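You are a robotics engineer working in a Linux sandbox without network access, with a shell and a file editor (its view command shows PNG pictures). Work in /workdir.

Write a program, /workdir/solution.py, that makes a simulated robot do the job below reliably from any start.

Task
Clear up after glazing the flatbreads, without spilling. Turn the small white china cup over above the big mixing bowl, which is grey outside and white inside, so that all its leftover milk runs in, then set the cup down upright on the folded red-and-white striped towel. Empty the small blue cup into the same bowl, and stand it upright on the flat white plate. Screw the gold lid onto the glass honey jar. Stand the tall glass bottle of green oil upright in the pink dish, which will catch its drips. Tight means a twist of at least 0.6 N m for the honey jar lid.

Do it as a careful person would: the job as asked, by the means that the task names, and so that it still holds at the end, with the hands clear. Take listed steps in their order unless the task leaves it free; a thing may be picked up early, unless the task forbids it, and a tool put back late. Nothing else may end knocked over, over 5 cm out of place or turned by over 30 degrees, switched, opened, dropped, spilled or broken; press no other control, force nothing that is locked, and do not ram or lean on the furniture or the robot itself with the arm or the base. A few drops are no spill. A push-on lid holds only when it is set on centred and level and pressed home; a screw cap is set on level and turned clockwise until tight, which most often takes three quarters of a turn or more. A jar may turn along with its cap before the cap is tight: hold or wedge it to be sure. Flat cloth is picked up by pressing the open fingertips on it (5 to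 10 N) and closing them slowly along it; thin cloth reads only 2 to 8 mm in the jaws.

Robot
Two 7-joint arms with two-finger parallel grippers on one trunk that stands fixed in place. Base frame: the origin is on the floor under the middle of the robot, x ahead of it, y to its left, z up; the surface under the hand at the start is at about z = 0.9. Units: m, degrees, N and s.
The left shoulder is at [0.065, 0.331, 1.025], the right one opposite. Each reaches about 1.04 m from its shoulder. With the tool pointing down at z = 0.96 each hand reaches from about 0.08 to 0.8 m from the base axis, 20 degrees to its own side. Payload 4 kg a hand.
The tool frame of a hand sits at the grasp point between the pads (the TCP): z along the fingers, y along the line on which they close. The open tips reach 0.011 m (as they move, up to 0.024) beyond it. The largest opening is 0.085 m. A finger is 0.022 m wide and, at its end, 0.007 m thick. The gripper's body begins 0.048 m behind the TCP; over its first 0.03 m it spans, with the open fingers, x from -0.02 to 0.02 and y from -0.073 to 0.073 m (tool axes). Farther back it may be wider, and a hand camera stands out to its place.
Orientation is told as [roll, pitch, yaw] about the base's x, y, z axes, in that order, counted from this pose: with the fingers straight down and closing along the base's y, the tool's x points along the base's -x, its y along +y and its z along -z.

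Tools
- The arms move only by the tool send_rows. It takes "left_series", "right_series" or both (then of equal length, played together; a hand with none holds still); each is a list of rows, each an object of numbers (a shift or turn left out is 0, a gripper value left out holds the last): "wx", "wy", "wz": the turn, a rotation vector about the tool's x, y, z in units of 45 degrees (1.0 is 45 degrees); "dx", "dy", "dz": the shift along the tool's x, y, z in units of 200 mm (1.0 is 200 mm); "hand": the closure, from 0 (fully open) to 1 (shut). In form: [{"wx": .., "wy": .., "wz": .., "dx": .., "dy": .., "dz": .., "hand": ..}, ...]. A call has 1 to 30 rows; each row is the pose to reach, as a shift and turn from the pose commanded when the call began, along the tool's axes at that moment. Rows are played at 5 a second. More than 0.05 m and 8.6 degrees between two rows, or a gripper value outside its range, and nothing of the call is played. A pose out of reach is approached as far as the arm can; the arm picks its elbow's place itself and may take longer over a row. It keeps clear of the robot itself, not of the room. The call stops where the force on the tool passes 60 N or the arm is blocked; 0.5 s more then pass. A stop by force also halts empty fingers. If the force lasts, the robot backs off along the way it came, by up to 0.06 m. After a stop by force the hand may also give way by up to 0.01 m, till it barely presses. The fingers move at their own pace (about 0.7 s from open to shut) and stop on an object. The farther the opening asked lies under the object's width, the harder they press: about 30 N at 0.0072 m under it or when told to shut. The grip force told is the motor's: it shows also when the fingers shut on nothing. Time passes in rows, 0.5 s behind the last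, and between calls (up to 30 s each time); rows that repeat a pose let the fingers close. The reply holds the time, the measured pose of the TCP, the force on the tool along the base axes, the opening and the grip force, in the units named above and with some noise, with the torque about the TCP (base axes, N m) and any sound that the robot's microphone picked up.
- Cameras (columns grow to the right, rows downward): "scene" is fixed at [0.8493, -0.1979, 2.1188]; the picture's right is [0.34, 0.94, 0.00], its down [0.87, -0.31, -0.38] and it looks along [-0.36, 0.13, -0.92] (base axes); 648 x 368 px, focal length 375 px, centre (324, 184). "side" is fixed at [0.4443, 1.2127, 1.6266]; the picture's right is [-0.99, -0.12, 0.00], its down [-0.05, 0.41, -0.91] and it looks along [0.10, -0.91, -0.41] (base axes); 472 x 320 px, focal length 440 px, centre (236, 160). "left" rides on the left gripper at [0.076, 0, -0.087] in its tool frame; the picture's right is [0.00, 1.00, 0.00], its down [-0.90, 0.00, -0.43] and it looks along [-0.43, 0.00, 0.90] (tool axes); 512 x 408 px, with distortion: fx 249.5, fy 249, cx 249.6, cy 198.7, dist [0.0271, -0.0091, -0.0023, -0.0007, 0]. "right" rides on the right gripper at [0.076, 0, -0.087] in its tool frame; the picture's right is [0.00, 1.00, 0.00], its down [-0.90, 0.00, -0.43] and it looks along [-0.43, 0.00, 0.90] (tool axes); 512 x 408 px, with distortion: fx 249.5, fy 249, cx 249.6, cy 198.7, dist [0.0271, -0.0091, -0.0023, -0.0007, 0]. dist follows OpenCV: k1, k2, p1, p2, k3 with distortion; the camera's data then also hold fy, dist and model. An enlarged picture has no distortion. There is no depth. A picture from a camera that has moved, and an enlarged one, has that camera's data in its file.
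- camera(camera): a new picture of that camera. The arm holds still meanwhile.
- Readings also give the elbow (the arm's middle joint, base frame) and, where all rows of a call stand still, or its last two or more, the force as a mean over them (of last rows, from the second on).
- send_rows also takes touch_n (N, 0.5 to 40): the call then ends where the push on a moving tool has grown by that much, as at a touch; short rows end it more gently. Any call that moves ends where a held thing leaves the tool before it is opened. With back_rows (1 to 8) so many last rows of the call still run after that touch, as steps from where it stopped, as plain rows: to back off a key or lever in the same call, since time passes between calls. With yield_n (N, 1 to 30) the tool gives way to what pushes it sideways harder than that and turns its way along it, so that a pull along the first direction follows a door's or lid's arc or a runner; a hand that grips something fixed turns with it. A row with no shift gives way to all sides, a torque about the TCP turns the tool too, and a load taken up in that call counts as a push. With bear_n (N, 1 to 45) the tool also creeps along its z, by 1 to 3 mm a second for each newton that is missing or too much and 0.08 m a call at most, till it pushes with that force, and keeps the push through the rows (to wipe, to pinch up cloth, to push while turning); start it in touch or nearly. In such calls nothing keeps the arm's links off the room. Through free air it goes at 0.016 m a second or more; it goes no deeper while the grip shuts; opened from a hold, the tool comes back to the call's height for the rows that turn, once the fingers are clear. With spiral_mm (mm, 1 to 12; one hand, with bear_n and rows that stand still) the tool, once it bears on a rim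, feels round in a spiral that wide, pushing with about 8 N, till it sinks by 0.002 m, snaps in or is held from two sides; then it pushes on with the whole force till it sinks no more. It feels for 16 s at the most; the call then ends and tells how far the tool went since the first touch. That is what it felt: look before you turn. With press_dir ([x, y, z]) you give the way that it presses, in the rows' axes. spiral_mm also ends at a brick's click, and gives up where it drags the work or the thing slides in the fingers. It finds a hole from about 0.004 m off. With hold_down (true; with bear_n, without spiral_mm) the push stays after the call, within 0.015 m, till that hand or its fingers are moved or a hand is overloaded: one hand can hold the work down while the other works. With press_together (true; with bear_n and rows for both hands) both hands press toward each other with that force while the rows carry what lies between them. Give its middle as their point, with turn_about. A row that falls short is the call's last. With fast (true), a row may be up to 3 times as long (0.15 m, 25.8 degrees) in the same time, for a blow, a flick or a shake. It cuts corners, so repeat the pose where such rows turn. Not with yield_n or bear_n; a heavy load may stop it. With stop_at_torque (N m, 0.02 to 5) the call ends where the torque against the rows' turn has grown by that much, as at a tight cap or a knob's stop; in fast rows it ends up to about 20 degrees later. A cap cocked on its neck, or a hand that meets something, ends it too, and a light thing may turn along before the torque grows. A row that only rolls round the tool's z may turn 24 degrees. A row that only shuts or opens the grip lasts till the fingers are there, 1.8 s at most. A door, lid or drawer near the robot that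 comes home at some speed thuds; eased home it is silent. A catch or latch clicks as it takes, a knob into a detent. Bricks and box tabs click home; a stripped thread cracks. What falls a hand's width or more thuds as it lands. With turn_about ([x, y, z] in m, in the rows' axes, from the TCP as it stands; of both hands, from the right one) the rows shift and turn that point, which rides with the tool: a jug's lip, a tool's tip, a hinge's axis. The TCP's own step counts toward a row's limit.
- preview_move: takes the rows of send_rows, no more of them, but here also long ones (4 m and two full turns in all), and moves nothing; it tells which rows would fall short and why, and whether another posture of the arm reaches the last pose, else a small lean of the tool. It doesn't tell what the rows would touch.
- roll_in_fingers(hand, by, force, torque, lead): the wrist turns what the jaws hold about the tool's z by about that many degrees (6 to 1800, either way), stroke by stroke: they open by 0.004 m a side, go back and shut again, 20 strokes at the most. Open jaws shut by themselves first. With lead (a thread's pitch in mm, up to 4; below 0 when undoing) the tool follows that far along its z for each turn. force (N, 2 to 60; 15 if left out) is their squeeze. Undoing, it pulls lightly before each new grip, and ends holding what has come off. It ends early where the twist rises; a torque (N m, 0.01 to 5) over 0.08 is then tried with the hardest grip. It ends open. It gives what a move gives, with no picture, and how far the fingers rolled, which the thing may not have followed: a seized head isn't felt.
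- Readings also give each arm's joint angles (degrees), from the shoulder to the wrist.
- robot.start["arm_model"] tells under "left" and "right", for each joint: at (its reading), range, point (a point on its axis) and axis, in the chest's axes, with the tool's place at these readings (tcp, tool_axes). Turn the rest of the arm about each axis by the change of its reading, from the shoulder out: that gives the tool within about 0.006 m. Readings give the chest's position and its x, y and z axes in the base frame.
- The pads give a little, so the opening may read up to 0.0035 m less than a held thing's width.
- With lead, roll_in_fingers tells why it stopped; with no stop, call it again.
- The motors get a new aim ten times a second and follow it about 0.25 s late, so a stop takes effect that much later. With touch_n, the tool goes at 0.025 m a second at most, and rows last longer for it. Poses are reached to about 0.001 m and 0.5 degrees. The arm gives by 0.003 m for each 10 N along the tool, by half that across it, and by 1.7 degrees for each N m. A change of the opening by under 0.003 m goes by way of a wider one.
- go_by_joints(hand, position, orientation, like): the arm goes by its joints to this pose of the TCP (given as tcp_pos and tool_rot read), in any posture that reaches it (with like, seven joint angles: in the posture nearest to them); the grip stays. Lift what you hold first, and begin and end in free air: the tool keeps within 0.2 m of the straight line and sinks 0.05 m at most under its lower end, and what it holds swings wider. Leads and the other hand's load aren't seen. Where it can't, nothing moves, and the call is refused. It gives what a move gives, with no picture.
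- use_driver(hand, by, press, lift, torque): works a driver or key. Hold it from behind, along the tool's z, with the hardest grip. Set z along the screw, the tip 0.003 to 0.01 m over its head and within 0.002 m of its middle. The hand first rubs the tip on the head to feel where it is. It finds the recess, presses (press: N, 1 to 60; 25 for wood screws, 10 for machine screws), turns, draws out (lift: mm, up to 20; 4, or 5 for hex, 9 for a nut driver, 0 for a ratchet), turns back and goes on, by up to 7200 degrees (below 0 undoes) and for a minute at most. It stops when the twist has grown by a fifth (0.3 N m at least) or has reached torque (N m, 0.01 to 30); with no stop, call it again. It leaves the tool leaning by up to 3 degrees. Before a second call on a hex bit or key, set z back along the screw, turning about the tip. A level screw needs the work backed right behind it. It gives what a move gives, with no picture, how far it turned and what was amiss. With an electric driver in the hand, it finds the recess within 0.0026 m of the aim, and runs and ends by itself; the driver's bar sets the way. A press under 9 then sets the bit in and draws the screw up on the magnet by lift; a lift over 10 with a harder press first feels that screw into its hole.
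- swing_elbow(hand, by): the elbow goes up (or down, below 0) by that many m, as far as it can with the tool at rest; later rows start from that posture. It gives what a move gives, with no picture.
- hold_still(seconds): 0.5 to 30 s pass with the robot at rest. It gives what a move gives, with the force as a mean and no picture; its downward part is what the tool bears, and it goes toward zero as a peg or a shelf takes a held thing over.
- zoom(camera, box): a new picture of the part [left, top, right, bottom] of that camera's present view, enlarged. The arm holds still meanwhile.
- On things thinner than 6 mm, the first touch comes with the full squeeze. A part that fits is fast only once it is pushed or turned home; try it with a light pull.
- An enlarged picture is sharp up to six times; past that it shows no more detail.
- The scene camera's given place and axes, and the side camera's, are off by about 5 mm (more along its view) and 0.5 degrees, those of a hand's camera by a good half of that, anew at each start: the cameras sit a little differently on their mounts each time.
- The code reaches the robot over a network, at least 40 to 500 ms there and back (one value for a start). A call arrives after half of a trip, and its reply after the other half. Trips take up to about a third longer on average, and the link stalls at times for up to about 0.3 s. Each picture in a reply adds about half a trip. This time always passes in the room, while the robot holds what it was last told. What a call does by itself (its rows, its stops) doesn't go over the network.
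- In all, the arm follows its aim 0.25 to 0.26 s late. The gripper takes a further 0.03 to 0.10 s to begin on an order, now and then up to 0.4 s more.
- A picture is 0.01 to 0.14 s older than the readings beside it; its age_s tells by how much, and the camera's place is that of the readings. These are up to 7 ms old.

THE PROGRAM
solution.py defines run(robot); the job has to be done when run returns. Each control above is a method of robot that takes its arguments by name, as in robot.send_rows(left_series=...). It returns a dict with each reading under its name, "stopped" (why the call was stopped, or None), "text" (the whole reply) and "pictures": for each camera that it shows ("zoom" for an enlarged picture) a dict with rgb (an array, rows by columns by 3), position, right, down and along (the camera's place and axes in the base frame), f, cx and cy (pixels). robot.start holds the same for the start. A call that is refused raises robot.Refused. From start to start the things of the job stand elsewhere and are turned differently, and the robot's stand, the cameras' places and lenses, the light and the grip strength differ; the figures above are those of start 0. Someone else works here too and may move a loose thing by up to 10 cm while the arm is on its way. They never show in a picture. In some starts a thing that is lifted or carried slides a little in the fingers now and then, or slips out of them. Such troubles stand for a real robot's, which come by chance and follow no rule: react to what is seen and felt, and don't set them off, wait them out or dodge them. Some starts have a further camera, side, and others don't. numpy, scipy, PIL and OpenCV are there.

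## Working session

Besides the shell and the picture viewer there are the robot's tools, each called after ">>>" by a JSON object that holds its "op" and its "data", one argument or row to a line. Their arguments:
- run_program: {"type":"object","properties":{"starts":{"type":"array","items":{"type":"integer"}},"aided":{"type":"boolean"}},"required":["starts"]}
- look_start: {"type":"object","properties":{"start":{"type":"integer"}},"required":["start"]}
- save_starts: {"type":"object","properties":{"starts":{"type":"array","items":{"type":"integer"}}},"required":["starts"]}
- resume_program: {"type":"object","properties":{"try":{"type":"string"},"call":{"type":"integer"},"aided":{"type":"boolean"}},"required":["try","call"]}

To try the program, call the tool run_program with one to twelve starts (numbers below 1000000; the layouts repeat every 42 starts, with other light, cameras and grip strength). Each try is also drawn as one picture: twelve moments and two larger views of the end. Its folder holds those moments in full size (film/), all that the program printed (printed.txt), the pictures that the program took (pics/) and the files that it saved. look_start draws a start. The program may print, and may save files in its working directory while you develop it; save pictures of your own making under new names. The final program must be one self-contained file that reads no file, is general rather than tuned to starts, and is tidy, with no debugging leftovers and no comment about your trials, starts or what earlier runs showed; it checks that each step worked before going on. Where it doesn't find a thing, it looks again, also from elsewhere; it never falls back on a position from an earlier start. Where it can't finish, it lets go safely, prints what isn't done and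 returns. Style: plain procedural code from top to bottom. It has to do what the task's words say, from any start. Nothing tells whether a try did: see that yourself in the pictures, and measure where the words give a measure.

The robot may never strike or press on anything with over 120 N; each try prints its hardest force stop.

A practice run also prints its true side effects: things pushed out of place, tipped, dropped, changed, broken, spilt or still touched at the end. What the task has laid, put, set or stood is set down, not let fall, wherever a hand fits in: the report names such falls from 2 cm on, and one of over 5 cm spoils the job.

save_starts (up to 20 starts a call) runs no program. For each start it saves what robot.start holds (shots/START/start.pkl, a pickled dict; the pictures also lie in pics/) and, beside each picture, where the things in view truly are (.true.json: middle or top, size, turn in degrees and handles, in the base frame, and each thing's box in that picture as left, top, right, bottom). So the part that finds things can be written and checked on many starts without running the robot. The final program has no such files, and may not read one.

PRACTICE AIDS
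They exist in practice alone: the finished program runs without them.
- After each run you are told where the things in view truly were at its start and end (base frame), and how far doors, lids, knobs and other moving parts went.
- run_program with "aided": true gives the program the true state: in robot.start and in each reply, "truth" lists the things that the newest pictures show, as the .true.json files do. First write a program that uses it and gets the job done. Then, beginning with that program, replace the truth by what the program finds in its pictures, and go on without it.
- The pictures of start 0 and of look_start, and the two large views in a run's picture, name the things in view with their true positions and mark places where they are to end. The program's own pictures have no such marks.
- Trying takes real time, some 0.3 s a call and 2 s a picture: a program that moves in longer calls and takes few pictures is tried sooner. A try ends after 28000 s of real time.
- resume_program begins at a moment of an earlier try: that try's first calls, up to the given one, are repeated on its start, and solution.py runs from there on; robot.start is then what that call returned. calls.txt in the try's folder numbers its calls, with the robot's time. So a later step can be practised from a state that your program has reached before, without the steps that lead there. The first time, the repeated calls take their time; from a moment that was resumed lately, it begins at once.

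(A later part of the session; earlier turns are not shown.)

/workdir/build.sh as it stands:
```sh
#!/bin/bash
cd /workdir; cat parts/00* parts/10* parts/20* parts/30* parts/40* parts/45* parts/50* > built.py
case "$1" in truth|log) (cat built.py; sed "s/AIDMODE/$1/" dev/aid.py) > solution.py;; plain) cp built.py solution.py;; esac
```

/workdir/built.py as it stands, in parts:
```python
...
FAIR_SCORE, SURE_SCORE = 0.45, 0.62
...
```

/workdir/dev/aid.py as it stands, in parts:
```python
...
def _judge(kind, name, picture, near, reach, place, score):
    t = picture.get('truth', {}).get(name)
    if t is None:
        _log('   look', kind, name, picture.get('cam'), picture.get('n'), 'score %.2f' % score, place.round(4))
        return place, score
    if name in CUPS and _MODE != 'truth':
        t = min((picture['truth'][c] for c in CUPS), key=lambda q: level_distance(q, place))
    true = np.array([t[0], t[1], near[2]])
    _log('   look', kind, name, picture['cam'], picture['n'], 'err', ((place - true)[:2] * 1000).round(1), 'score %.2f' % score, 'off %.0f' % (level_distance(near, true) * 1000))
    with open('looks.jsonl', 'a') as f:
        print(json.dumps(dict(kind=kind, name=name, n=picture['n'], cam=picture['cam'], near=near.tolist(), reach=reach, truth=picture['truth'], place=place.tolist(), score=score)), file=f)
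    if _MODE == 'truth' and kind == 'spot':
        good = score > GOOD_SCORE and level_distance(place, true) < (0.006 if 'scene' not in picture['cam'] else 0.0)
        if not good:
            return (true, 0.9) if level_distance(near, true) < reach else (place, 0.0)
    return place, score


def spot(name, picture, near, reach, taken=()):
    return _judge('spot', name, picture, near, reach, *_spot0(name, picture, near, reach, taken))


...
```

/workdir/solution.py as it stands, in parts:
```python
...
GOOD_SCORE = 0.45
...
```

```bash
cd /workdir; cat parts/50_job.py
```

```text
# ---------------------------------------------------------------- taking and setting down

TURNS = range(-90, 91, 18)
ALL_ROUND = range(-180, 180, 15)


def close_in(hand, name, stages, tolerance=0.015):
    """Look at a thing and go to the end of the first stage, until it stands where it is expected."""
    for _ in range(4):
        off = look_again(hand, name)
        if off < tolerance:
            return
        plan = stages()
        follow(hand, advance(hand, plan, f"to the {name}"), plan[0][1]["point"])
    raise Trouble(f"the {name} does not stay in place")


def grip(hand, name, grasp, narrowest, widest):
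    """Shut the fingers on a thing and check that they hold it."""
    width = set_fingers(hand, 0)
    if not narrowest < width < widest:
        set_fingers(hand, min(width + 0.025, FULL_OPENING))
        raise Trouble(f"the fingers missed the {name} (opening {width:.3f} m)")
    state["held"][hand] = name, dict(grasp, narrowest=narrowest - 0.002, origin=way_now(hand, grasp["point"]))


def still_holds(hand):
    return reading(hand, "gripper_width") > state["held"][hand][1]["narrowest"]


def check_hold(hand):
    if not still_holds(hand):
        raise Trouble(f"the {state['held'][hand][0]} has slipped out")


def lower(hand, point, depth, force):
    """Go down gently by at most depth; True if something was touched."""
    return follow(hand, resolve(way_now(hand, point), to(z=way_now(hand, point)[2] - depth)), point,
                  stride=0.004, touch_n=force)


def release(hand, opening):
    state["held"].pop(hand, None)
    set_fingers(hand, opening)


def level_axes(lean):
    """The heading and the upward direction in the axes of an unrolled tool."""
    sine, cosine = np.sin(np.radians(lean)), np.cos(np.radians(lean))
    return np.array([cosine, 0, sine]), np.array([sine, 0, -cosine])


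# ---------------------------------------------------------------- the cups

CUP_HEIGHT, PINCH_OPENING = 0.046, 0.034
CUP_LEANS = (40, 47, 55)   # a steep pinch holds more of the wall, a flat one reaches farther
CUP_CARRY = TABLE + 0.21
ON_TARGET = 0.028


def cup_grasp(side, lean):
    """A pinch on the wall to one side of the cup; the work point is the middle of the rim."""
    ahead, up = level_axes(lean)
    rim = np.array([0, side * 0.039, 0]) + 0.004 * ahead + np.interp(lean, (40, 55), (0.003, -0.002)) * up
    return dict(make_grasp(PINCH_OPENING, rim, [*(rim - 0.02 * up), 0.047], 2.0), side=side, lean=lean)


def cup_stages(hand, cup, target, grasp):
    """Named stages from above the cup to above its place on the target."""
    side, lean, empty = grasp["side"], grasp["lean"], dict(grasp, load=np.zeros((0, 4)), weight=0.0)
    shut, rim, seat = dict(grasp, opening=0.01), places[cup][2] + CUP_HEIGHT, TABLE + SEAT[target] + CUP_HEIGHT
    free, over = surroundings(hand, [cup]), surroundings(hand, [cup, target])
    start = over if cup in state["done"] else free
    stages = {"hover": ([[to(places[cup], rim + 0.07, back=0.06)]], empty, start),
              "pinch": ([[to(places[cup], rim + 0.037), to(z=rim)]], empty, start),
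              "lift": ([[to(z=rim + 0.03), to(z=CUP_CARRY)]], shut, start)}
    if cup not in state["done"]:
        stages.update({
            "near bowl": ([[to(places["bowl"], CUP_CARRY, turn, back=0.14)] for turn in TURNS], shut, free),
            "over bowl": ([[to(places["bowl"], turn=turn)] for turn in (-20, 0, 20)], shut, free),
            "pour": ([[to(z=TABLE + 0.195, turn=turn, lean=68, roll=80 * side),
                       to(z=TABLE + 0.205, lean=79, roll=115 * side),
                       to(z=TABLE + 0.255, lean=98, roll=168 * side)] for turn in (-25, 0, 25)], shut, free),
            "turn up": ([[to(z=TABLE + 0.22, turn=turn, lean=70, roll=90 * side),
                          to(z=CUP_CARRY, lean=lean, roll=0)] for turn in (-25, 0, 25)], shut, free)})
    stages.update({
        "near target": ([[to(places[target], CUP_CARRY, turn, back=back)] for turn in TURNS for back in (0.13, 0.18)],
                        shut, free),
        "over target": ([[to(places[target], seat + 0.06, turn, back=0.025), to(places[target], seat + 0.035)]
                         for turn in (-20, 0, 20)], shut, over),
        "set down": ([[to(z=seat), to(z=seat + 0.04), to(z=seat + 0.09, back=0.08)]], empty, over)})
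    return stages


def onward(stages, first):
    names = list(stages)
    return [stages[name] for name in names[names.index(first):]]


def cup_plans(cup, target):
    """Plans for both hands and both sides of the cup, with the steepest pinch that reaches with ease."""
    plans = []
    for lean in CUP_LEANS:
        for hand in HANDS:
            for side in (1, -1):
                stages = cup_stages(hand, cup, target, cup_grasp(side, lean))
                entries = entry_ways(stages["hover"][0][0][0], ALL_ROUND, [lean])
                plans += [dict(plan, cost=plan["cost"] + 3 * lean) for plan in search(hand, onward(stages, "pinch"), entries)]
    return plans


def clear_cup(cup, target):
    """Empty a cup into the bowl, unless that is done, and stand it on the target."""
    need(target, cup, *(() if cup in state["done"] else ("bowl",)))
    if cup in state["done"] and level_distance(places[cup], places[target]) < ON_TARGET:
        return
    plan = enter(cup_plans(cup, target), cup)
    hand, grasp = plan["hand"], cup_grasp(plan["grasp"]["side"], plan["grasp"]["lean"])
    point = grasp["point"]

    def rest(first):
        return onward(cup_stages(hand, cup, target, grasp), first)

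    def ways(stage):
        return advance(hand, rest(stage), f"with the {cup} ({stage})")

    def carry(stage, goal, must_show=False):
        for _ in range(4):
            follow(hand, ways(stage), point, eased=7)
            check_hold(hand)
            if not has_moved(hand, goal, must_show):
                return
        raise Trouble(f"the {goal} does not stay in place")

    close_in(hand, cup, lambda: rest("hover"))
    above, pinch = ways("pinch")
    follow(hand, above, point, stride=0.02, opening=PINCH_OPENING)
    if follow(hand, pinch, point, stride=0.005, touch_n=6):
        raise Trouble(f"the fingers came down on the {cup}")
    grip(hand, cup, grasp, 0.004, 0.016)
    follow(hand, ways("lift"), point, stride=0.03, eased=5)
    check_hold(hand)
    if cup not in state["done"]:
        carry("near bowl", "bowl", must_show=True)
        carry("over bowl", "bowl")
        follow(hand, ways("pour"), point, swing=6)
        call("hold_still", seconds=2)
        check_hold(hand)
        follow(hand, ways("turn up"), point)
        state["done"].add(cup)
    carry("near target", target)
    follow(hand, ways("over target"), point, stride=0.03, eased=5)
    check_hold(hand)
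    if not lower(hand, point, 0.06, 3):
        raise Trouble(f"the {cup} found no footing")
    note(cup, way_now(hand, point))
    release(hand, PINCH_OPENING)
    follow(hand, [resolve(way_now(hand, point), step) for step in
                  (to(z=places[cup][2] + 0.086), to(z=places[cup][2] + 0.136, back=0.08))], point, stride=0.02)
    set_fingers(hand, FULL_OPENING)
    look_by_hand(hand, target)
    look_again(hand, cup)
    if level_distance(places[cup], places[target]) > ON_TARGET:
        raise Trouble(f"the {cup} is not well on the {target}")


# ---------------------------------------------------------------- the lid

CAMERA_AHEAD, SIGHT_HEIGHT = 0.076, 0.083   # a hand's camera looks straight down on a thing from here
LID_GRIP, LID_OPENING = TABLE + 0.021, 0.08
JAR_TOP = TABLE + 0.096
LID_SEATED = JAR_TOP + 0.0135               # height of the TCP when the lid has sunk onto the thread
JAR_GRIP, JAR_LEAN = TABLE + 0.048, 80
TIGHT = 0.8


def centre_of(hand, name):
    """The middle of the lid or jar, finely, from an enlarged picture taken straight above it."""
    foot = places[name]
    picture = enlarge(hand, photograph(hand), name, foot + SHAPES[name][0][1] * UP, 0.05, 0)
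    if picture is None:
        raise Trouble(f"lost sight of the {name}")
    place, score = fine_spot(name, picture, foot)
    if score < SURE_SCORE:
        raise Trouble(f"the {name} does not show clearly")
    return place


def lid_stages(hand):
    lid, jar, around = places["lid"], places["jar"], surroundings(hand, ["lid", "jar"])
    empty, full = make_grasp(LID_OPENING), make_grasp(0.06, load=[0, 0, 0.014, 0.03])
    beside = surroundings(hand, ["lid"])
    sight = TABLE + 0.014 + SIGHT_HEIGHT
    return {
        "sight": ([[to(lid, sight, back=CAMERA_AHEAD)]], empty, beside),
        "second sight": ([[to(lid, turn=turn, back=CAMERA_AHEAD)] for turn in (-150, -110, 110, 150)], empty, beside),
        "take": ([[to(lid, LID_GRIP + 0.05, turn), to(z=LID_GRIP)] for turn in range(-60, 61, 30)], empty, beside),
        "lift": ([[to(z=JAR_TOP + 0.06)]], full, beside),
        "sight jar": ([[to(jar, JAR_TOP + SIGHT_HEIGHT, turn, back=CAMERA_AHEAD)] for turn in range(-60, 181, 20)], full, around),
        "over jar": ([[to(jar, JAR_TOP + 0.045), to(z=JAR_TOP + 0.028)]], full, around),
        "screw": ([[to(z=LID_SEATED), to(turn=-160)]], full, around)}


def set_lid_on():
    """Take the lid and set it centred on the jar's neck; gives the hand that holds it."""
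    plans = []
    for hand in HANDS:
        stages = lid_stages(hand)
        plans += search(hand, onward(stages, "second sight"), entry_ways(stages["sight"][0][0][0], ALL_ROUND, [0]))
    hand = enter(plans, "lid")["hand"]

    def rest(first):
        return onward(lid_stages(hand), first)

    def ways(stage):
        return advance(hand, rest(stage), f"with the lid ({stage})")

    # Two sights from different sides tell the lid's true middle and the camera's own error.
    close_in(hand, "lid", lambda: rest("sight"), 0.008)
    first, first_turn = complex(*centre_of(hand, "lid")[:2]), np.exp(1j * np.radians(way_now(hand)[3]))
    follow(hand, ways("second sight"), opening=LID_OPENING)
    second, second_turn = complex(*centre_of(hand, "lid")[:2]), np.exp(1j * np.radians(way_now(hand)[3]))
    error = (first - second) / (first_turn - second_turn)
    if abs(error) > 0.012:
        raise Trouble("the lid moved while it was measured")
    middle = second - error * second_turn
    places["lid"] = np.array([middle.real, middle.imag, TABLE])
    above, down = ways("take")
    follow(hand, above, stride=0.03)
    if follow(hand, down, stride=0.005, touch_n=6):
        raise Trouble("the fingers came down on the lid")
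    call("hold_still", seconds=0.5)
    grip(hand, "lid", make_grasp(0.06, load=[0, 0, 0.014, 0.03]), 0.055, 0.063)
    tcp, tool = measured_pose(hand)
    off_middle = (places["lid"] - tcp)[:2] @ tool[:2, 0]
    follow(hand, ways("lift"), stride=0.03, eased=5)
    follow(hand, ways("sight jar"), eased=6)
    for _ in range(3):
        check_hold(hand)
        close_in(hand, "jar", lambda: rest("sight jar"), 0.008)
        azimuth = way_now(hand)[3]
        middle = complex(*centre_of(hand, "jar")[:2]) - error * np.exp(1j * np.radians(azimuth))
        places["jar"] = np.array([middle.real, middle.imag, TABLE])
        above, low = ways("over jar")
        aim = places["jar"] - off_middle * heading(azimuth)
        follow(hand, [above, resolve(low, to(aim))], stride=0.02, eased=4)
        call("hold_still", seconds=0.5)
        shift(hand, (aim - reading(hand, "tcp_pos")) * [1, 1, 0])
        touched = lower(hand, np.zeros(3), 0.032, 5)
        if touched and way_now(hand)[2] > LID_SEATED + 0.003:
            follow(hand, resolve(way_now(hand), to(turn=-40)), bear_n=8)
        if touched and way_now(hand)[2] < LID_SEATED + 0.003:
            return hand
        follow(hand, resolve(way_now(hand), to(z=JAR_TOP + 0.055)), stride=0.01)
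        take_measured(hand)
        follow(hand, ways("sight jar"), eased=6)
    raise Trouble("the lid does not sink onto the jar's neck")


def regrip_lid(hand, turn):
    """Let go of the lid on the jar, turn the hand back, and take the lid again at the right height."""
    release(hand, LID_OPENING)
    follow(hand, resolve(way_now(hand), to(z=LID_SEATED + 0.003, turn=turn)))
    take_measured(hand)
    follow(hand, resolve(way_now(hand), to(places["jar"], LID_SEATED - 0.001)))
    grip(hand, "jar", make_grasp(0.06), 0.055, 0.063)


def turning_room(hand, sense):
    """How many degrees the hand can turn about the jar, clockwise if sense is -1."""
    joints, around = joints_now(hand)[None], surroundings(hand, ["jar", "lid"], partner=True)
    for turn in range(10, 200, 10):
        way = resolve(way_now(hand), to(turn=sense * turn))
        joints, _ = inverse(hand, joints, *tool_pose(way[None], np.zeros(3)), 3)
        if not np.isfinite(risk(hand, joints, make_grasp(0.06), around, leeway=1)[0]):
            return turn - 30
    return 180


def screw(hand, degrees, torque, swing):
    """Turn the lid clockwise, pressing lightly, with a new grip when the wrist runs out.

    True if the twist rose to the torque before so many degrees were turned.
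    """
    while degrees > 1:
        if turning_room(hand, -1) < 30:
            regrip_lid(hand, max(turning_room(hand, 1), 0))
        elif way_now(hand)[2] < LID_SEATED - 0.0045:
            regrip_lid(hand, 0)
        stroke = min(degrees, turning_room(hand, -1), 28 * swing)
        if stroke <= 0:
            raise Trouble("the wrist has no room to turn")
        stopped = follow(hand, resolve(way_now(hand), to(turn=-stroke)), swing=swing, bear_n=12, stop_at_torque=torque)
        check_hold(hand)
        places["jar"] = np.append(way_now(hand)[:2], TABLE)
        if stopped:
            return True
        degrees -= stroke
    return False


def tighten(hand):
    """Screw the lid home while the jar is held. True once the twist has been measured as tight."""
    for _ in range(3):
        if not screw(hand, 400, 0.6, 4):
            return False
        twist = 0.0
        for _ in range(5):
            follow(hand, resolve(way_now(hand), to(turn=-np.clip(3.2 * (TIGHT + 0.2 - twist), 1, 3))))
            twist = call("hold_still", seconds=0.5)[f"{hand}_ft_torque"][2]
            if twist > TIGHT:
                return True
    return False


def holding_plans(helper, jar):
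    """Plans for the other hand to take the jar from the side."""
    around = surroundings(helper, ["jar", "lid"], partner=True)
    stages = [([[to(jar, JAR_GRIP + 0.012, back=0.07), to(jar, JAR_GRIP, back=0.006)]], make_grasp(), around)]
    return search(helper, stages, entry_ways(to(jar, JAR_GRIP + 0.055, back=0.1), range(-180, 180, 8), [JAR_LEAN]))


def carry_plans(hand, goal):
    """Plans to carry the jar by its lid, just clear of the table."""
    height = way_now(hand)[2]
    grasp = make_grasp(0.06, load=[[0, 0, 0.045, 0.04], [0, 0, 0.085, 0.04]], weight=5.0)
    options = [[to(z=height + 0.015), to(goal, turn=turn)] for turn in (0, -25, 25)]
    return search(hand, [(options, grasp, surroundings(hand, ["jar", "lid"]))])


def carry_jar(hand, ways):
    follow(hand, ways, stride=0.03, eased=6)
< truncated lines 333-345 >
...zimuth_of(shoulder_of(helper) - jar)
    for distance in np.arange(0.05, 0.46, 0.05):
        for goal in jar + distance * heading(toward + np.array([0, -20, -40, 20, 40])):
            if goal[0] > min(jar[0], 0.3) and level_distance(goal, shoulder_of(helper)) < 0.92:
                plans = carry_plans(hand, goal)
                if plans and within_reach(helper, goal):
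                    return carry_jar(hand, plans[0]["legs"][0])
    raise Trouble("the other hand cannot get at the jar")


def hold_jar(hand, helper):
    """Have the other hand take the jar from the side; gives its way out."""
    if not within_reach(helper, places["jar"]):
        bring_jar_near(hand, helper)
    plan = enter(holding_plans(helper, places["jar"]), "jar", partner=True)
    set_fingers(helper, FULL_OPENING)
    if follow(helper, plan["legs"][0], stride=0.005, touch_n=8):
        raise Trouble("the fingers bumped the jar")
    grip(helper, "jar", make_grasp(), 0.062, 0.074)
    return [plan["legs"][0][0], plan["entry"]]


def take_closed_jar():
    """Take hold of the lid that already sits on the jar; gives the hand."""
    def stages(hand):
        around, jar = surroundings(hand, ["jar", "lid"]), places["jar"]
        return [([[to(jar, JAR_TOP + SIGHT_HEIGHT, back=CAMERA_AHEAD)]], make_grasp(), around),
                ([[to(jar, JAR_TOP + 0.045), to(z=LID_SEATED - 0.002)]], make_grasp(), around),
                ([[to(turn=-90)]], make_grasp(), around)]

    hand = enter([plan for hand in HANDS for plan in
                  search(hand, stages(hand)[1:], entry_ways(stages(hand)[0][0][0][0], ALL_ROUND, [0]))], "jar")["hand"]
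    close_in(hand, "jar", lambda: stages(hand))
    above, down = advance(hand, stages(hand)[1:], "to the jar")
    follow(hand, above, stride=0.03, opening=FULL_OPENING)
    if follow(hand, down, stride=0.005, touch_n=6):
        raise Trouble("the fingers came down on the lid")
    grip(hand, "jar", make_grasp(0.06), 0.055, 0.063)
    return hand


def close_jar():
    if "jar" in state["done"]:
        return
    if "lid" in state["done"]:
        need("jar")
        hand = take_closed_jar()
    else:
        need("jar", "lid")
        hand = set_lid_on()
        state["done"].add("lid")
        places.pop("lid")
        state["held"][hand] = "jar", dict(state["held"][hand][1], origin=way_now(hand))
    screw(hand, 270, 0.3, 8)
    home = state.setdefault("jar home", places["jar"])
    helper = other_hand(hand)
    way_out = hold_jar(hand, helper)
    if not tighten(hand):
        raise Trouble("the lid does not come tight")
    state["done"].add("jar")
    release(helper, FULL_OPENING)
    follow(helper, way_out, stride=0.02)
    park(helper, partner=True)
    if level_distance(home, places["jar"]) > 0.02:
        for plan in carry_plans(hand, home)[:1]:
            carry_jar(hand, plan["legs"][0])
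    release(hand, FULL_OPENING)
    shift(hand, 0.08 * UP, stride=0.02)


# ---------------------------------------------------------------- the bottle

NECK = TABLE + 0.338
BOTTLE_LIFT, BOTTLE_WEIGHT = 0.057, 16.3
DISH_HEIGHT, DISH_RIM, PUSH_OPENING = 0.041, 0.071, 0.06
IN_PLACE = 0.03
LOADED_REACH = 0.835   # the arm cannot bear the full bottle much farther from its shoulder


def bottle_grasp(lean):
    _, up = level_axes(lean)
    load = [[*(-drop * up), radius] for drop, radius in ((0.08, 0.036), (0.15, 0.047), (0.22, 0.047), (0.29, 0.047), (0.32, 0.045))]
    return make_grasp(0.03, load=load, weight=BOTTLE_WEIGHT)


def bottle_stages(hand, lean, dish):
    bottle, full = places["bottle"], bottle_grasp(lean)
    free, over = surroundings(hand, ["bottle"]), surroundings(hand, ["bottle", "dish"])
    return {
        "sight": ([[to(bottle, NECK + 0.07, back=0.13)]], make_grasp(), surroundings(hand)),
        "take": ([[to(bottle, NECK, back=0.07), to(bottle, back=0.004)]], make_grasp(), free),
        "lift": ([[to(z=NECK + BOTTLE_LIFT)]], full, over),
        "carry": ([[to(dish, turn=turn)] for turn in range(-105, 106, 15)], full, over),
        "set down": ([[to(z=NECK + SEAT["dish"])]], full, over),
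        "leave": ([[to(back=0.1)]], make_grasp(), over)}


def bottle_plans(dish):
    plans = []
    for hand in HANDS:
        if level_distance(dish, shoulder_of(hand)) < LOADED_REACH + 0.02:
            for lean in (70, 86):
                stages = bottle_stages(hand, lean, dish)
                plans += search(hand, onward(stages, "take"), entry_ways(stages["sight"][0][0][0], range(-120, 121, 10), [lean]))
    return plans


def dish_can_slide(start, goal):
    path = np.linspace(start, goal, 12)[1:]
    gaps = [np.linalg.norm((path - place)[:, :2], axis=1) - SHAPES[name][0][0]
            for name, place in places.items() if name != "dish"]
    return np.min(gaps + [clutter_distance(path[:, 0], path[:, 1])]) > SHAPES["dish"][0][0] + 0.008


def draw_stages(hand, grasp, goal):
    rim, around = TABLE + DISH_HEIGHT, surroundings(hand, ["dish"])
    return [([[to(places["dish"], rim + 0.06, back=0.04)]], grasp, around),
            ([[to(places["dish"], rim + 0.03), to(z=rim - 0.002)]], grasp, around),
            ([[to(goal), to(z=rim + 0.06)]], grasp, around)]


def draw_plans(goal):
    plans = []
    for hand in HANDS:
        for side in (1, -1):
            stages = draw_stages(hand, make_grasp(PINCH_OPENING, [0, side * DISH_RIM, 0]), goal)
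            plans += search(hand, stages[1:], entry_ways(stages[0][0][0][0], range(-90, 91, 10), (50, 60, 70)))
    return plans


def push_stages(hand, start, goal):
    """Push the dish, with the bottle in it, between the open fingertips."""
    grasp, around = make_grasp(PUSH_OPENING), surroundings(hand, ["dish", "bottle"])
    return [([[to(start, TABLE + 0.09, back=0.125)]], grasp, around),
            ([[to(start, TABLE + 0.027, back=0.1)]], grasp, around),
            ([[to(goal, back=0.08), to(goal, TABLE + 0.09, back=0.14)]], grasp, around)]


def push_plans(start, goal):
    azimuths = azimuth_of(goal - start) + np.array([0, -8, 8, -16, 16])
    return [plan for hand in HANDS for stages in [push_stages(hand, start, goal)]
            for plan in search(hand, stages[1:], entry_ways(stages[0][0][0][0], azimuths, (45, 55, 65)))]


def drawing_choice():
    """Where to slide the dish so that an arm can bear the bottle there, with plans for it; or None."""
    dish, goals, choices = places["dish"], [], []
    for hand in HANDS:
        azimuth = azimuth_of(dish - shoulder_of(hand))
        goals += [(shoulder_of(hand) + reach * heading(azimuth + turn)) * [1, 1, 0] + TABLE * UP
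                  for reach in (LOADED_REACH - 0.01, LOADED_REACH - 0.035) for turn in np.arange(-8, 8.1, 2)]
    goals = sorted((goal for goal in goals if dish_can_slide(dish, goal)), key=lambda goal: level_distance(goal, dish))
    for goal in goals[:10]:
        plans = draw_plans(goal)
        pushes = push_plans(goal, dish) if level_distance(goal, dish) > IN_PLACE else [{"cost": 0}]
        if plans and pushes and bottle_plans(goal):
            choices.append((sum(min(plan["cost"] for plan in part) for part in (plans, pushes)), goal, plans))
            if choices[-1][0] < 60:
                break
    return min(choices, key=lambda choice: choice[0])[1:] if choices else None


def draw_dish(goal, plans):
    """Slide the empty dish to the goal by its rim."""
    dish, plan = places["dish"], enter(plans, "dish")
    hand, grasp = plan["hand"], plan["grasp"]
    close_in(hand, "dish", lambda: draw_stages(hand, grasp, goal))
    if level_distance(dish, places["dish"]) > 0.02:
        raise Trouble("the dish has been moved")
    state.setdefault("dish home", places["dish"])
    above, pinch = advance(hand, draw_stages(hand, grasp, goal)[1:], "to the dish")
    follow(hand, above, grasp["point"], stride=0.02, opening=PINCH_OPENING)
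    if follow(hand, pinch, grasp["point"], stride=0.005, touch_n=6):
        raise Trouble("the fingers came down on the dish")
    grip(hand, "dish", grasp, 0.004, 0.016)
    follow(hand, resolve(pinch, to(goal)), grasp["point"], stride=0.02, eased=8)
    places["dish"] = goal
    release(hand, PINCH_OPENING)
    shift(hand, 0.06 * UP, stride=0.02)
    set_fingers(hand, FULL_OPENING)
    park(hand)


def hanging_offset(hand):
    """How far the held bottle's weight hangs beside the TCP."""
    offsets = []
    for _ in range(3):
        call("hold_still", seconds=0.5)
        offsets.append(np.cross(reading(hand, "ft_torque"), UP) / BOTTLE_WEIGHT)
    return np.mean(offsets, axis=0)


def carry_bottle(plans, aside=None):
    """Take the bottle by its neck and stand it in the dish, or else on the spot aside."""
    plan = enter(plans, "bottle")
    hand, lean = plan["hand"], plan["entry"][4]

    def goal():
        return places["dish"] if aside is None else aside

    def rest(first):
        return onward(bottle_stages(hand, lean, goal()), first)

    def ways(stage):
        return advance(hand, rest(stage), f"with the bottle ({stage})")

    set_fingers(hand, FULL_OPENING)
    close_in(hand, "bottle", lambda: rest("sight"), 0.02)
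    before, neck = ways("take")
    follow(hand, before, stride=0.025)
    if follow(hand, neck, stride=0.005, touch_n=4):
        raise Trouble("the fingers bumped the bottle")
    grip(hand, "bottle", bottle_grasp(lean), 0.025, 0.035)
    follow(hand, ways("lift"), eased=12)
    if reading(hand, "contact_force")[2] > -0.6 * BOTTLE_WEIGHT:
        raise Trouble("the bottle did not come up")
    has_moved(hand, "dish")
    follow(hand, ways("carry"), eased=30)
    for _ in range(3):
        check_hold(hand)
        if has_moved(hand, "dish"):
            follow(hand, ways("carry"), eased=15)
        aim = goal() - np.clip(1.2 * hanging_offset(hand), -0.015, 0.015)
        follow(hand, resolve(way_now(hand), to(aim)), eased=10)
        if lower(hand, np.zeros(3), BOTTLE_LIFT + 0.015, 13) and way_now(hand)[2] < NECK + 0.02:
            break
        follow(hand, resolve(way_now(hand), to(z=NECK + BOTTLE_LIFT)), eased=10)
    else:
        raise Trouble("the bottle finds no footing")
    note("bottle", way_now(hand))
    release(hand, FULL_OPENING)
    follow(hand, resolve(way_now(hand), to(back=0.1)), stride=0.02)
    park(hand)


def make_room():
    """Stand the bottle on a bare spot from which it no longer bars the way to the dish."""
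    bottle = places["bottle"]
    away = azimuth_of(bottle - places["dish"])
    for spot in [bottle + distance * heading(away + turn) for distance in (0.14, 0.2, 0.26) for turn in (0, -35, 35, -70, 70)]:
        plans = bottle_plans(spot) if is_bare(spot, "bottle") else []
        places["bottle"] = spot
        helps = plans and drawing_choice()
        places["bottle"] = bottle
        if helps:
            return carry_bottle(plans, spot)
    raise Trouble("the dish is too far for the bottle, and there is no room to draw it near")


def stand_bottle():
    for _ in range(5):
        need("dish", "bottle")
        if level_distance(places["bottle"], places["dish"]) < 0.04:
            return
        if plans := bottle_plans(places["dish"]):
            carry_bottle(plans)
        elif choice := drawing_choice():
            draw_dish(*choice)
        else:
            make_room()
    raise Trouble("the bottle is not in the dish")


def return_dish():
    """Push the dish back to its place, if it had to be drawn near."""
    home = state.get("dish home")
    if home is None or level_distance(home, places["dish"]) < IN_PLACE:
        return
    need("dish")
    hand = enter(push_plans(places["dish"], home), "dish")["hand"]
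    set_fingers(hand, PUSH_OPENING)
    look_by_hand(hand, "dish", 0.03)
    follow(hand, advance(hand, push_stages(hand, places["dish"], home)[1:], "to the dish"), stride=0.005, touch_n=6)
    there, away = advance(hand, push_stages(hand, places["dish"], home)[2:], "behind the dish")
    if follow(hand, there, stride=0.005, touch_n=25):
        raise Trouble("the dish does not slide")
    follow(hand, away, stride=0.02)
    places["bottle"] = places["bottle"] + home - places["dish"]
    places["dish"] = home
    park(hand)
    need("dish")
    if level_distance(home, places["dish"]) > IN_PLACE:
        raise Trouble("the dish is not back in its place")


# ---------------------------------------------------------------- the job

def put_down(hand):
    """Set down what a hand still holds, where it was taken if it is in the air, and open the hand."""
    name, grasp = state["held"][hand]
    point, origin = grasp["point"], grasp["origin"]
    way = way_now(hand, point)
    if still_holds(hand):
        if way[2] > origin[2] + 0.025 and name != "jar":
            options = [[to(z=max(way[2], origin[2] + 0.055), lean=origin[4], roll=0), to(origin, turn=turn),
                        to(z=origin[2] + 0.035)] for turn in TURNS]
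            for plan in search(hand, [(options, grasp, surroundings(hand, [name]))])[:1]:
                follow(hand, plan["legs"][0], point, stride=0.03, eased=10)
        lower(hand, point, max(way_now(hand, point)[2] - origin[2], 0) + 0.025, 3 + 0.6 * grasp["weight"])
    note(name, way_now(hand, point))
    release(hand, PINCH_OPENING if name in (*CUPS, "dish") else FULL_OPENING)


def back_off(hand):
    """Let go safely and draw the fingers straight back."""
    take_measured(hand)
    if hand in state["held"]:
        put_down(hand)
    if not is_parked(hand):
        shift(hand, -0.085 * measured_pose(hand)[1][:, 2], stride=0.02)
    set_fingers(hand, FULL_OPENING)


def attempt(words, step, *things):
    """Carry out a step, and tell if it did not come off. True if it did."""
    try:
        step(*things)
        return True
    except Trouble as trouble:
        print(f"Trying to {words}: {trouble}.")
        return False


def accomplish(words, step, *things):
    """Try a step up to three times, each time ending with both arms out of the way. True if it came off."""
    for _ in range(3):
        done = attempt(words, step, *things)
        if not done:
            for hand in level_hand_first():
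                attempt("let go", back_off, hand)
        attempt("take the arms away", park_both)
        if done:
            return True
    return False


def run(robot):
    begin(robot)
    accomplish("look over the table", survey)
    steps = [("empty the white cup into the bowl and stand it on the towel", clear_cup, "white cup", "towel"),
             ("empty the blue cup into the bowl and stand it on the plate", clear_cup, "blue cup", "plate"),
             ("screw the lid onto the honey jar", close_jar),
             ("stand the oil bottle in the dish", stand_bottle),
             ("have the dish in its place", return_dish)]
    for step in steps:
        accomplish(*step)
    # A second round finds whether everything still holds, and mends what does not.
    undone = [step[0] for step in steps if not accomplish(*step)]
    print("Not done: " + "; ".join(undone) + "." if undone else "All done.")
```

```bash
cd /workdir; sed -n 328,350p parts/50_job.py; cat dev/t_looks.py dev/t_held.py dev/all.sh; ls runs | tail -20; df -h /workdir | tail -1
```

```text
    return search(hand, [(options, grasp, surroundings(hand, ["jar", "lid"]))])


def carry_jar(hand, ways):
    follow(hand, ways, stride=0.03, eased=6)
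    check_hold(hand)
    lower(hand, np.zeros(3), 0.03, 4)
    places["jar"] = np.append(way_now(hand)[:2], TABLE)


def within_reach(helper, jar):
    return min([plan["cost"] for plan in holding_plans(helper, jar)], default=np.inf) < 70


def bring_jar_near(hand, helper):
    """Carry the jar by its lid to the nearest spot at which the other hand can take it."""
    jar = places["jar"]
    toward = azimuth_of(shoulder_of(helper) - jar)
    for distance in np.arange(0.05, 0.46, 0.05):
        for goal in jar + distance * heading(toward + np.array([0, -20, -40, 20, 40])):
            if goal[0] > min(jar[0], 0.3) and level_distance(goal, shoulder_of(helper)) < 0.92:
                plans = carry_plans(hand, goal)
                if plans and within_reach(helper, goal):
import json,sys,glob,numpy as np,collections
D=collections.defaultdict(list)
for run in sys.argv[1:]:
    L=[json.loads(l) for l in open(run+'/looks.jsonl')]
    def err(d):
        t=d['truth']; c=[t[d['name']]] if 'cup' not in d['name'] else [t['white cup'],t['blue cup']]
        return min(((np.array(d['place'][:2])-q[:2])*1000 for q in c),key=np.linalg.norm)
    off=np.median([err(d) for d in L[:18] if d['cam']=='sceneZ'],axis=0)
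    for d in L:
        e=err(d)-(off if 'scene' in d['cam'] else 0); cam=d['cam'] if 'scene' in d['cam'] else 'hand'+d['kind'][0]
        D[(d['name'],cam)].append((np.linalg.norm(e),d['score'],run.split('start')[1],d['n']))
    print(run,off.round(1))
for k,v in sorted(D.items()):
    e=np.array([x[0] for x in v]); s=np.array([x[1] for x in v])
    print('%-10s %-7s n%3d err med %4.1f max %5.1f score min %.2f med %.2f '%(*k,len(v),np.median(e),e.max(),s.min(),np.median(s)),' '.join('%s#%d:%.0f/%.2f'%(x[2],x[3],x[0],x[1]) for x in sorted(v,reverse=True)[:6] if x[0]>8 or x[1]<0.5))
import json,re,sys,glob,numpy as np
from scipy.spatial.transform import Rotation
np.set_printoptions(precision=1,suppress=True,linewidth=200)
for run in sys.argv[1:]:
    L={}
    for l in open(run+'/log.txt'):
        m=re.match(r'(\d+) t\S+ (\S+) (.) \d+ p (\[.*?\]) r (\[.*?\]) F (\[.*?\]) T (\[.*?\]) w (\S+)',l)
        if m: L[int(m[1])]=(m[2],np.array(eval(m[4])),np.array(eval(m[5])),float(m[8]))
    seen=set(); print(run)
    for l in open(run+'/looks.jsonl'):
        d=json.loads(l); ks=[k for k in L if k<d['n']]
        if not ks or max(ks) in seen: continue
        seen.add(max(ks)); fn,p,r,w=L[max(ks)]; R=Rotation.from_euler('xyz',r,degrees=True).as_matrix()@np.diag([-1,1,-1])
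        for n,t in d['truth'].items():
            if t[2]>0.93 and n!='lid' or n=='lid' and t[2]>1.0: print('   ',d['n'],n,'w %.1f'%(w*1000),'xy rel',((np.array(t[:2])-p[:2])@np.array([R[:2,1],[R[1,1],-R[0,1]]]).T)*1000,'foot %.1f'%((t[2]-p[2])*1000),'tilt',t[3])
#!/bin/bash
cd /workdir; export OMP_NUM_THREADS=1 OPENBLAS_NUM_THREADS=1
A=$(echo $1 | tr ',' '\n' | awk 'NR%2==1' | paste -sd,); B=$(echo $1 | tr ',' '\n' | awk 'NR%2==0' | paste -sd,)
timeout 570 python3 dev/fake.py built.py $A $2 > /tmp/f0.txt 2>&1 &
[ -n "$B" ] && timeout 570 python3 dev/fake.py built.py $B $2 > /tmp/f1.txt 2>&1 || : > /dev/null
wait
cat /tmp/f0.txt /tmp/f1.txt | cut -c1-200 | uniq | awk '/^start/{printf "%s ", $0; next} /^All done/{printf "OK"; next} {print}'
011_start21
011_start26
011_start44
011_start57
012_start10
012_start11
012_start17
012_start27
012_start35
012_start39
012_start59
012_start8
013_start0
013_start12
013_start17
013_start21
013_start3
013_start30
013_start39
013_start8
/dev/vda        252G  2.0G   80G   3% /
```

```bash
cd /workdir; python3 - <<'E'
s=open('dev/aid.py').read()
s=s.replace("score > GOOD_SCORE","score > FAIR_SCORE")
s=s.replace("""truth=picture['truth'], place=place.tolist(), score=score)""","""truth=picture['truth'], place=place.tolist(), score=score, screens=_SCREENS[0], taken=_SCREENS[1])""")
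s=s.replace("""def spot(name, picture, near, reach, taken=()):
    return""","""_SCREENS, _screens0 = [None, None], screens


def screens(sought):
    found = _screens0(sought)
    _SCREENS[0] = found.round(4).tolist()
    return found


def spot(name, picture, near, reach, taken=()):
    _SCREENS[1] = [[*np.round(p, 4).tolist(), float(r)] for p, r in taken]
    return""")
open('dev/aid.py','w').write(s)
E
./build.sh log; python3 -c "import ast;ast.parse(open('solution.py').read())"; grep -n "GOOD_SCORE" solution.py; cat dev/fake.py | head -120
```

```text
# kinematic stand-in with crude contacts: python3 dev/fake.py solution.py START [seed for moving things]
import sys,glob,pickle,json,time,os
exec(open(sys.argv[1]).read())
NAMES={'stoneware mixing bowl':'bowl','folded tea towel':'towel','side plate':'plate','deep dish':'dish','honey jar':'jar','honey jar lid':'lid','olive oil bottle':'bottle'}
def truth(s):
    out={}
    for f in glob.glob(f'/workdir/shots/{s}/pics/000_*.true.json'):
        T=json.load(open(f))['things']
        for t in T:
            if t['name'] in NAMES: out[NAMES[t['name']]]=np.array([*t['centre'][:2],TABLE])
        c=[t for t in T if t['name']=='ramekin']
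        if len(c)==2: out['white cup'],out['blue cup']=[np.array([*t['centre'][:2],TABLE]) for t in c]
    return out
class Fake:
    class Refused(Exception): pass
    def __init__(s,n):
        s.start=pickle.load(open(f'/workdir/shots/{n}/start.pkl','rb'))
        s.W={}
        for m in (n+42,n-42,n):
            if os.path.exists(f'/workdir/shots/{m}'): s.W.update(truth(m))
        s.q={h:np.radians(s.start[h+'_joint angles']) for h in HANDS}; s.t=0; s.w={h:0.085 for h in HANDS}; s.held={}; s.turned=0; s.on=False; s.calls=0; s.pics=0; s.gbj=0
    def pose(s,h):
        p,R,_,_=forward(h,s.q[h][None]); return p[0],R[0]
    def rd(s,**extra):
        o={k:v for k,v in s.start.items() if k!='pictures'}; o['time']=round(s.t,1); s.calls+=1
        for h in s.q:
            p,R=s.pose(h); o[h+'_tcp_pos']=p.round(4).tolist(); o[h+'_tool_rot']=Rotation.from_matrix(R@TOOL_DOWN).as_euler('xyz',degrees=True).round(1).tolist(); o[h+'_joint angles']=np.degrees(s.q[h]).round(1).tolist()
            o[h+'_gripper_width']=s.w[h]; o[h+'_ft_torque']=[0,0,0.9 if s.turned>265 and s.held.get(h,[0])[0]=='lid' else 0]; o[h+'_contact_force']=[0,0,{'bottle':-16.3,'jar':-5}.get(s.held.get(h,[0])[0],0)]
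        o.update(extra); return o
    def support(s,n):
        p=s.W[n]
        for a,b in PAIRS:
            if a==n and level_distance(p,s.W[b])<(0.003 if n=='lid' else 0.04): return TABLE+{'towel':0.017,'plate':0.006,'dish':0.005,'jar':0.0885}[b]
        return TABLE
    def fingers(s,h,c):
        want=0.085*(1-c); p,R=s.pose(h)
        if h in s.held:
            if want>s.w[h]: s.held.pop(h); s.w[h]=want
            return
        s.w[h]=want
        if c<0.99: return
        for n,pl in s.W.items():
            d=level_distance(p,pl); z=p[2]-pl[2]
            w=(0.0088 if 'cup' in n and abs(d-0.04)<0.012 and z<0.055 else 0.0084 if n=='dish' and abs(d-0.071)<0.012 and z<0.05 else 0.059 if n=='lid' and d<0.01 and z<0.03 else
               0.068 if n=='jar' and d<0.015 and z<0.07 else 0.03 if n=='bottle' and d<0.015 and 0.3<z<0.36 else None)
            if w: s.w[h]=w; s.held[h]=(n,R.T@(pl-p)); return
    def send_rows(s,**k):
        for h in s.q:
            if h+'_series' not in k: continue
            p0,R0=s.pose(h); s.t+=0.6; lp,lR=p0,R0
            assert len(k[h+'_series'])<=30
            for i,r in enumerate(k[h+'_series']):
                s.t+=0.2
                p=p0+R0@[0.2*r.get(a,0) for a in('dx','dy','dz')]; R=R0@Rotation.from_rotvec([45*r.get(a,0) for a in('wx','wy','wz')],degrees=True).as_matrix()
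                dv=Rotation.from_matrix(lR.T@R).as_rotvec(degrees=True)
                if np.linalg.norm(p-lp)>0.0501 or np.linalg.norm(dv)>8.6: print('!!row too long',np.linalg.norm(p-lp),dv); raise s.Refused('long')
                lp,lR=p,R
                n=s.held.get(h,[None])[0]; stop=False
                if n and 'touch_n' in k:
                    foot=p+R@s.held[h][1]; sup=s.support(n) if not(n=='lid' and s.on) else TABLE+0.0857
                    if foot[2]<sup: p=p+(sup-foot[2])*UP; stop=True; s.on|=n=='lid'
                if n=='lid' and s.on and 'bear_n' in k:
                    s.turned+=dv[2]; p=p.copy(); p[2]=TABLE+0.1095-0.0028*min(s.turned,270)/270
                    stop='stop_at_torque' in k and s.turned>(272 if k['stop_at_torque']>0.5 else 262)
                q,e=inverse(h,s.q[h][None],p[None],R[None],8); s.q[h]=q[0]; rg=state['arms'][h]['range']
                if e[0]>0.002 or (q<rg[:,0]-0.02).any() or (q>rg[:,1]+0.02).any(): print('!!short',h,e,np.degrees(q).round())
                if n:
                    s.W[n]=p+R@s.held[h][1]
                    if n=='lid' and s.on: s.W['jar']=s.W['lid']-0.0857*UP
                elif 'touch_n' in k and 0.05<s.w[h]<0.07 and p[2]<TABLE+0.04 and level_distance(p,s.W['dish'])<0.08:
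                    d=R[:,2]*[1,1,0]; mv=(p+0.08*d/np.linalg.norm(d)-s.W['dish'])*[1,1,0]; s.W['dish']=s.W['dish']+mv; s.W['bottle']=s.W['bottle']+mv
                if 'hand' in r: s.fingers(h,r['hand'])
                if stop: return s.rd(**{f'stopped in row {i} ({h} hand)':'as asked'})
        return s.rd()
    def go_by_joints(s,hand,position,orientation,like):
        d=0.7+np.abs(np.degrees(s.q[hand])-like).max()/21; s.t+=d; s.gbj+=d; s.q[hand]=np.radians(like); return s.rd()
    def camera(s,**k): s.pics+=1; return {'pictures':{k['camera']:s.start['pictures'][k['camera']]}}
    def hold_still(s,seconds): s.t+=seconds; return s.rd()
    def zoom(s,**k): s.pics+=1; return {'pictures':{'zoom':s.start['pictures']['scene']}}
def spot(name,picture,near,reach,taken=()):
    p=R.W[name]; return np.array([*p[:2],near[2]]),(0.9 if level_distance(p,near)<reach else 0)
def fine_spot(name,picture,near): return spot(name,picture,near,0.012)
def enlarge(camera,picture,name,*a): R.pics+=1; screens(name); return picture
def clear_view(picture,screens): return np.ones(picture['rgb'].shape[:2],np.float32)
def blueness(picture,place): return 0.3*(level_distance(place,R.W['blue cup'])<0.01)
_enter=enter
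def enter(plans,name,partner=False):
    p=_enter(plans,name,partner); LOG.append('%s:%s%d'%(name[:5],p['hand'][0],p['cost']-3*p['grasp'].get('lean',0))+('/%d'%p['entry'][4] if 'cup' in name else '')); return p
if __name__=='__main__':
    np.set_printoptions(precision=3,suppress=True,linewidth=200)
    for n in sys.argv[2].split(','):
        LOG=[]; t=time.process_time(); R=Fake(int(n)); print('start',n); run(R); print('   cpu %.0f sim %.0f (joints %.0f) calls %d pics %d'%(time.process_time()-t,R.t,R.gbj,R.calls,R.pics),*LOG,flush=True)
```

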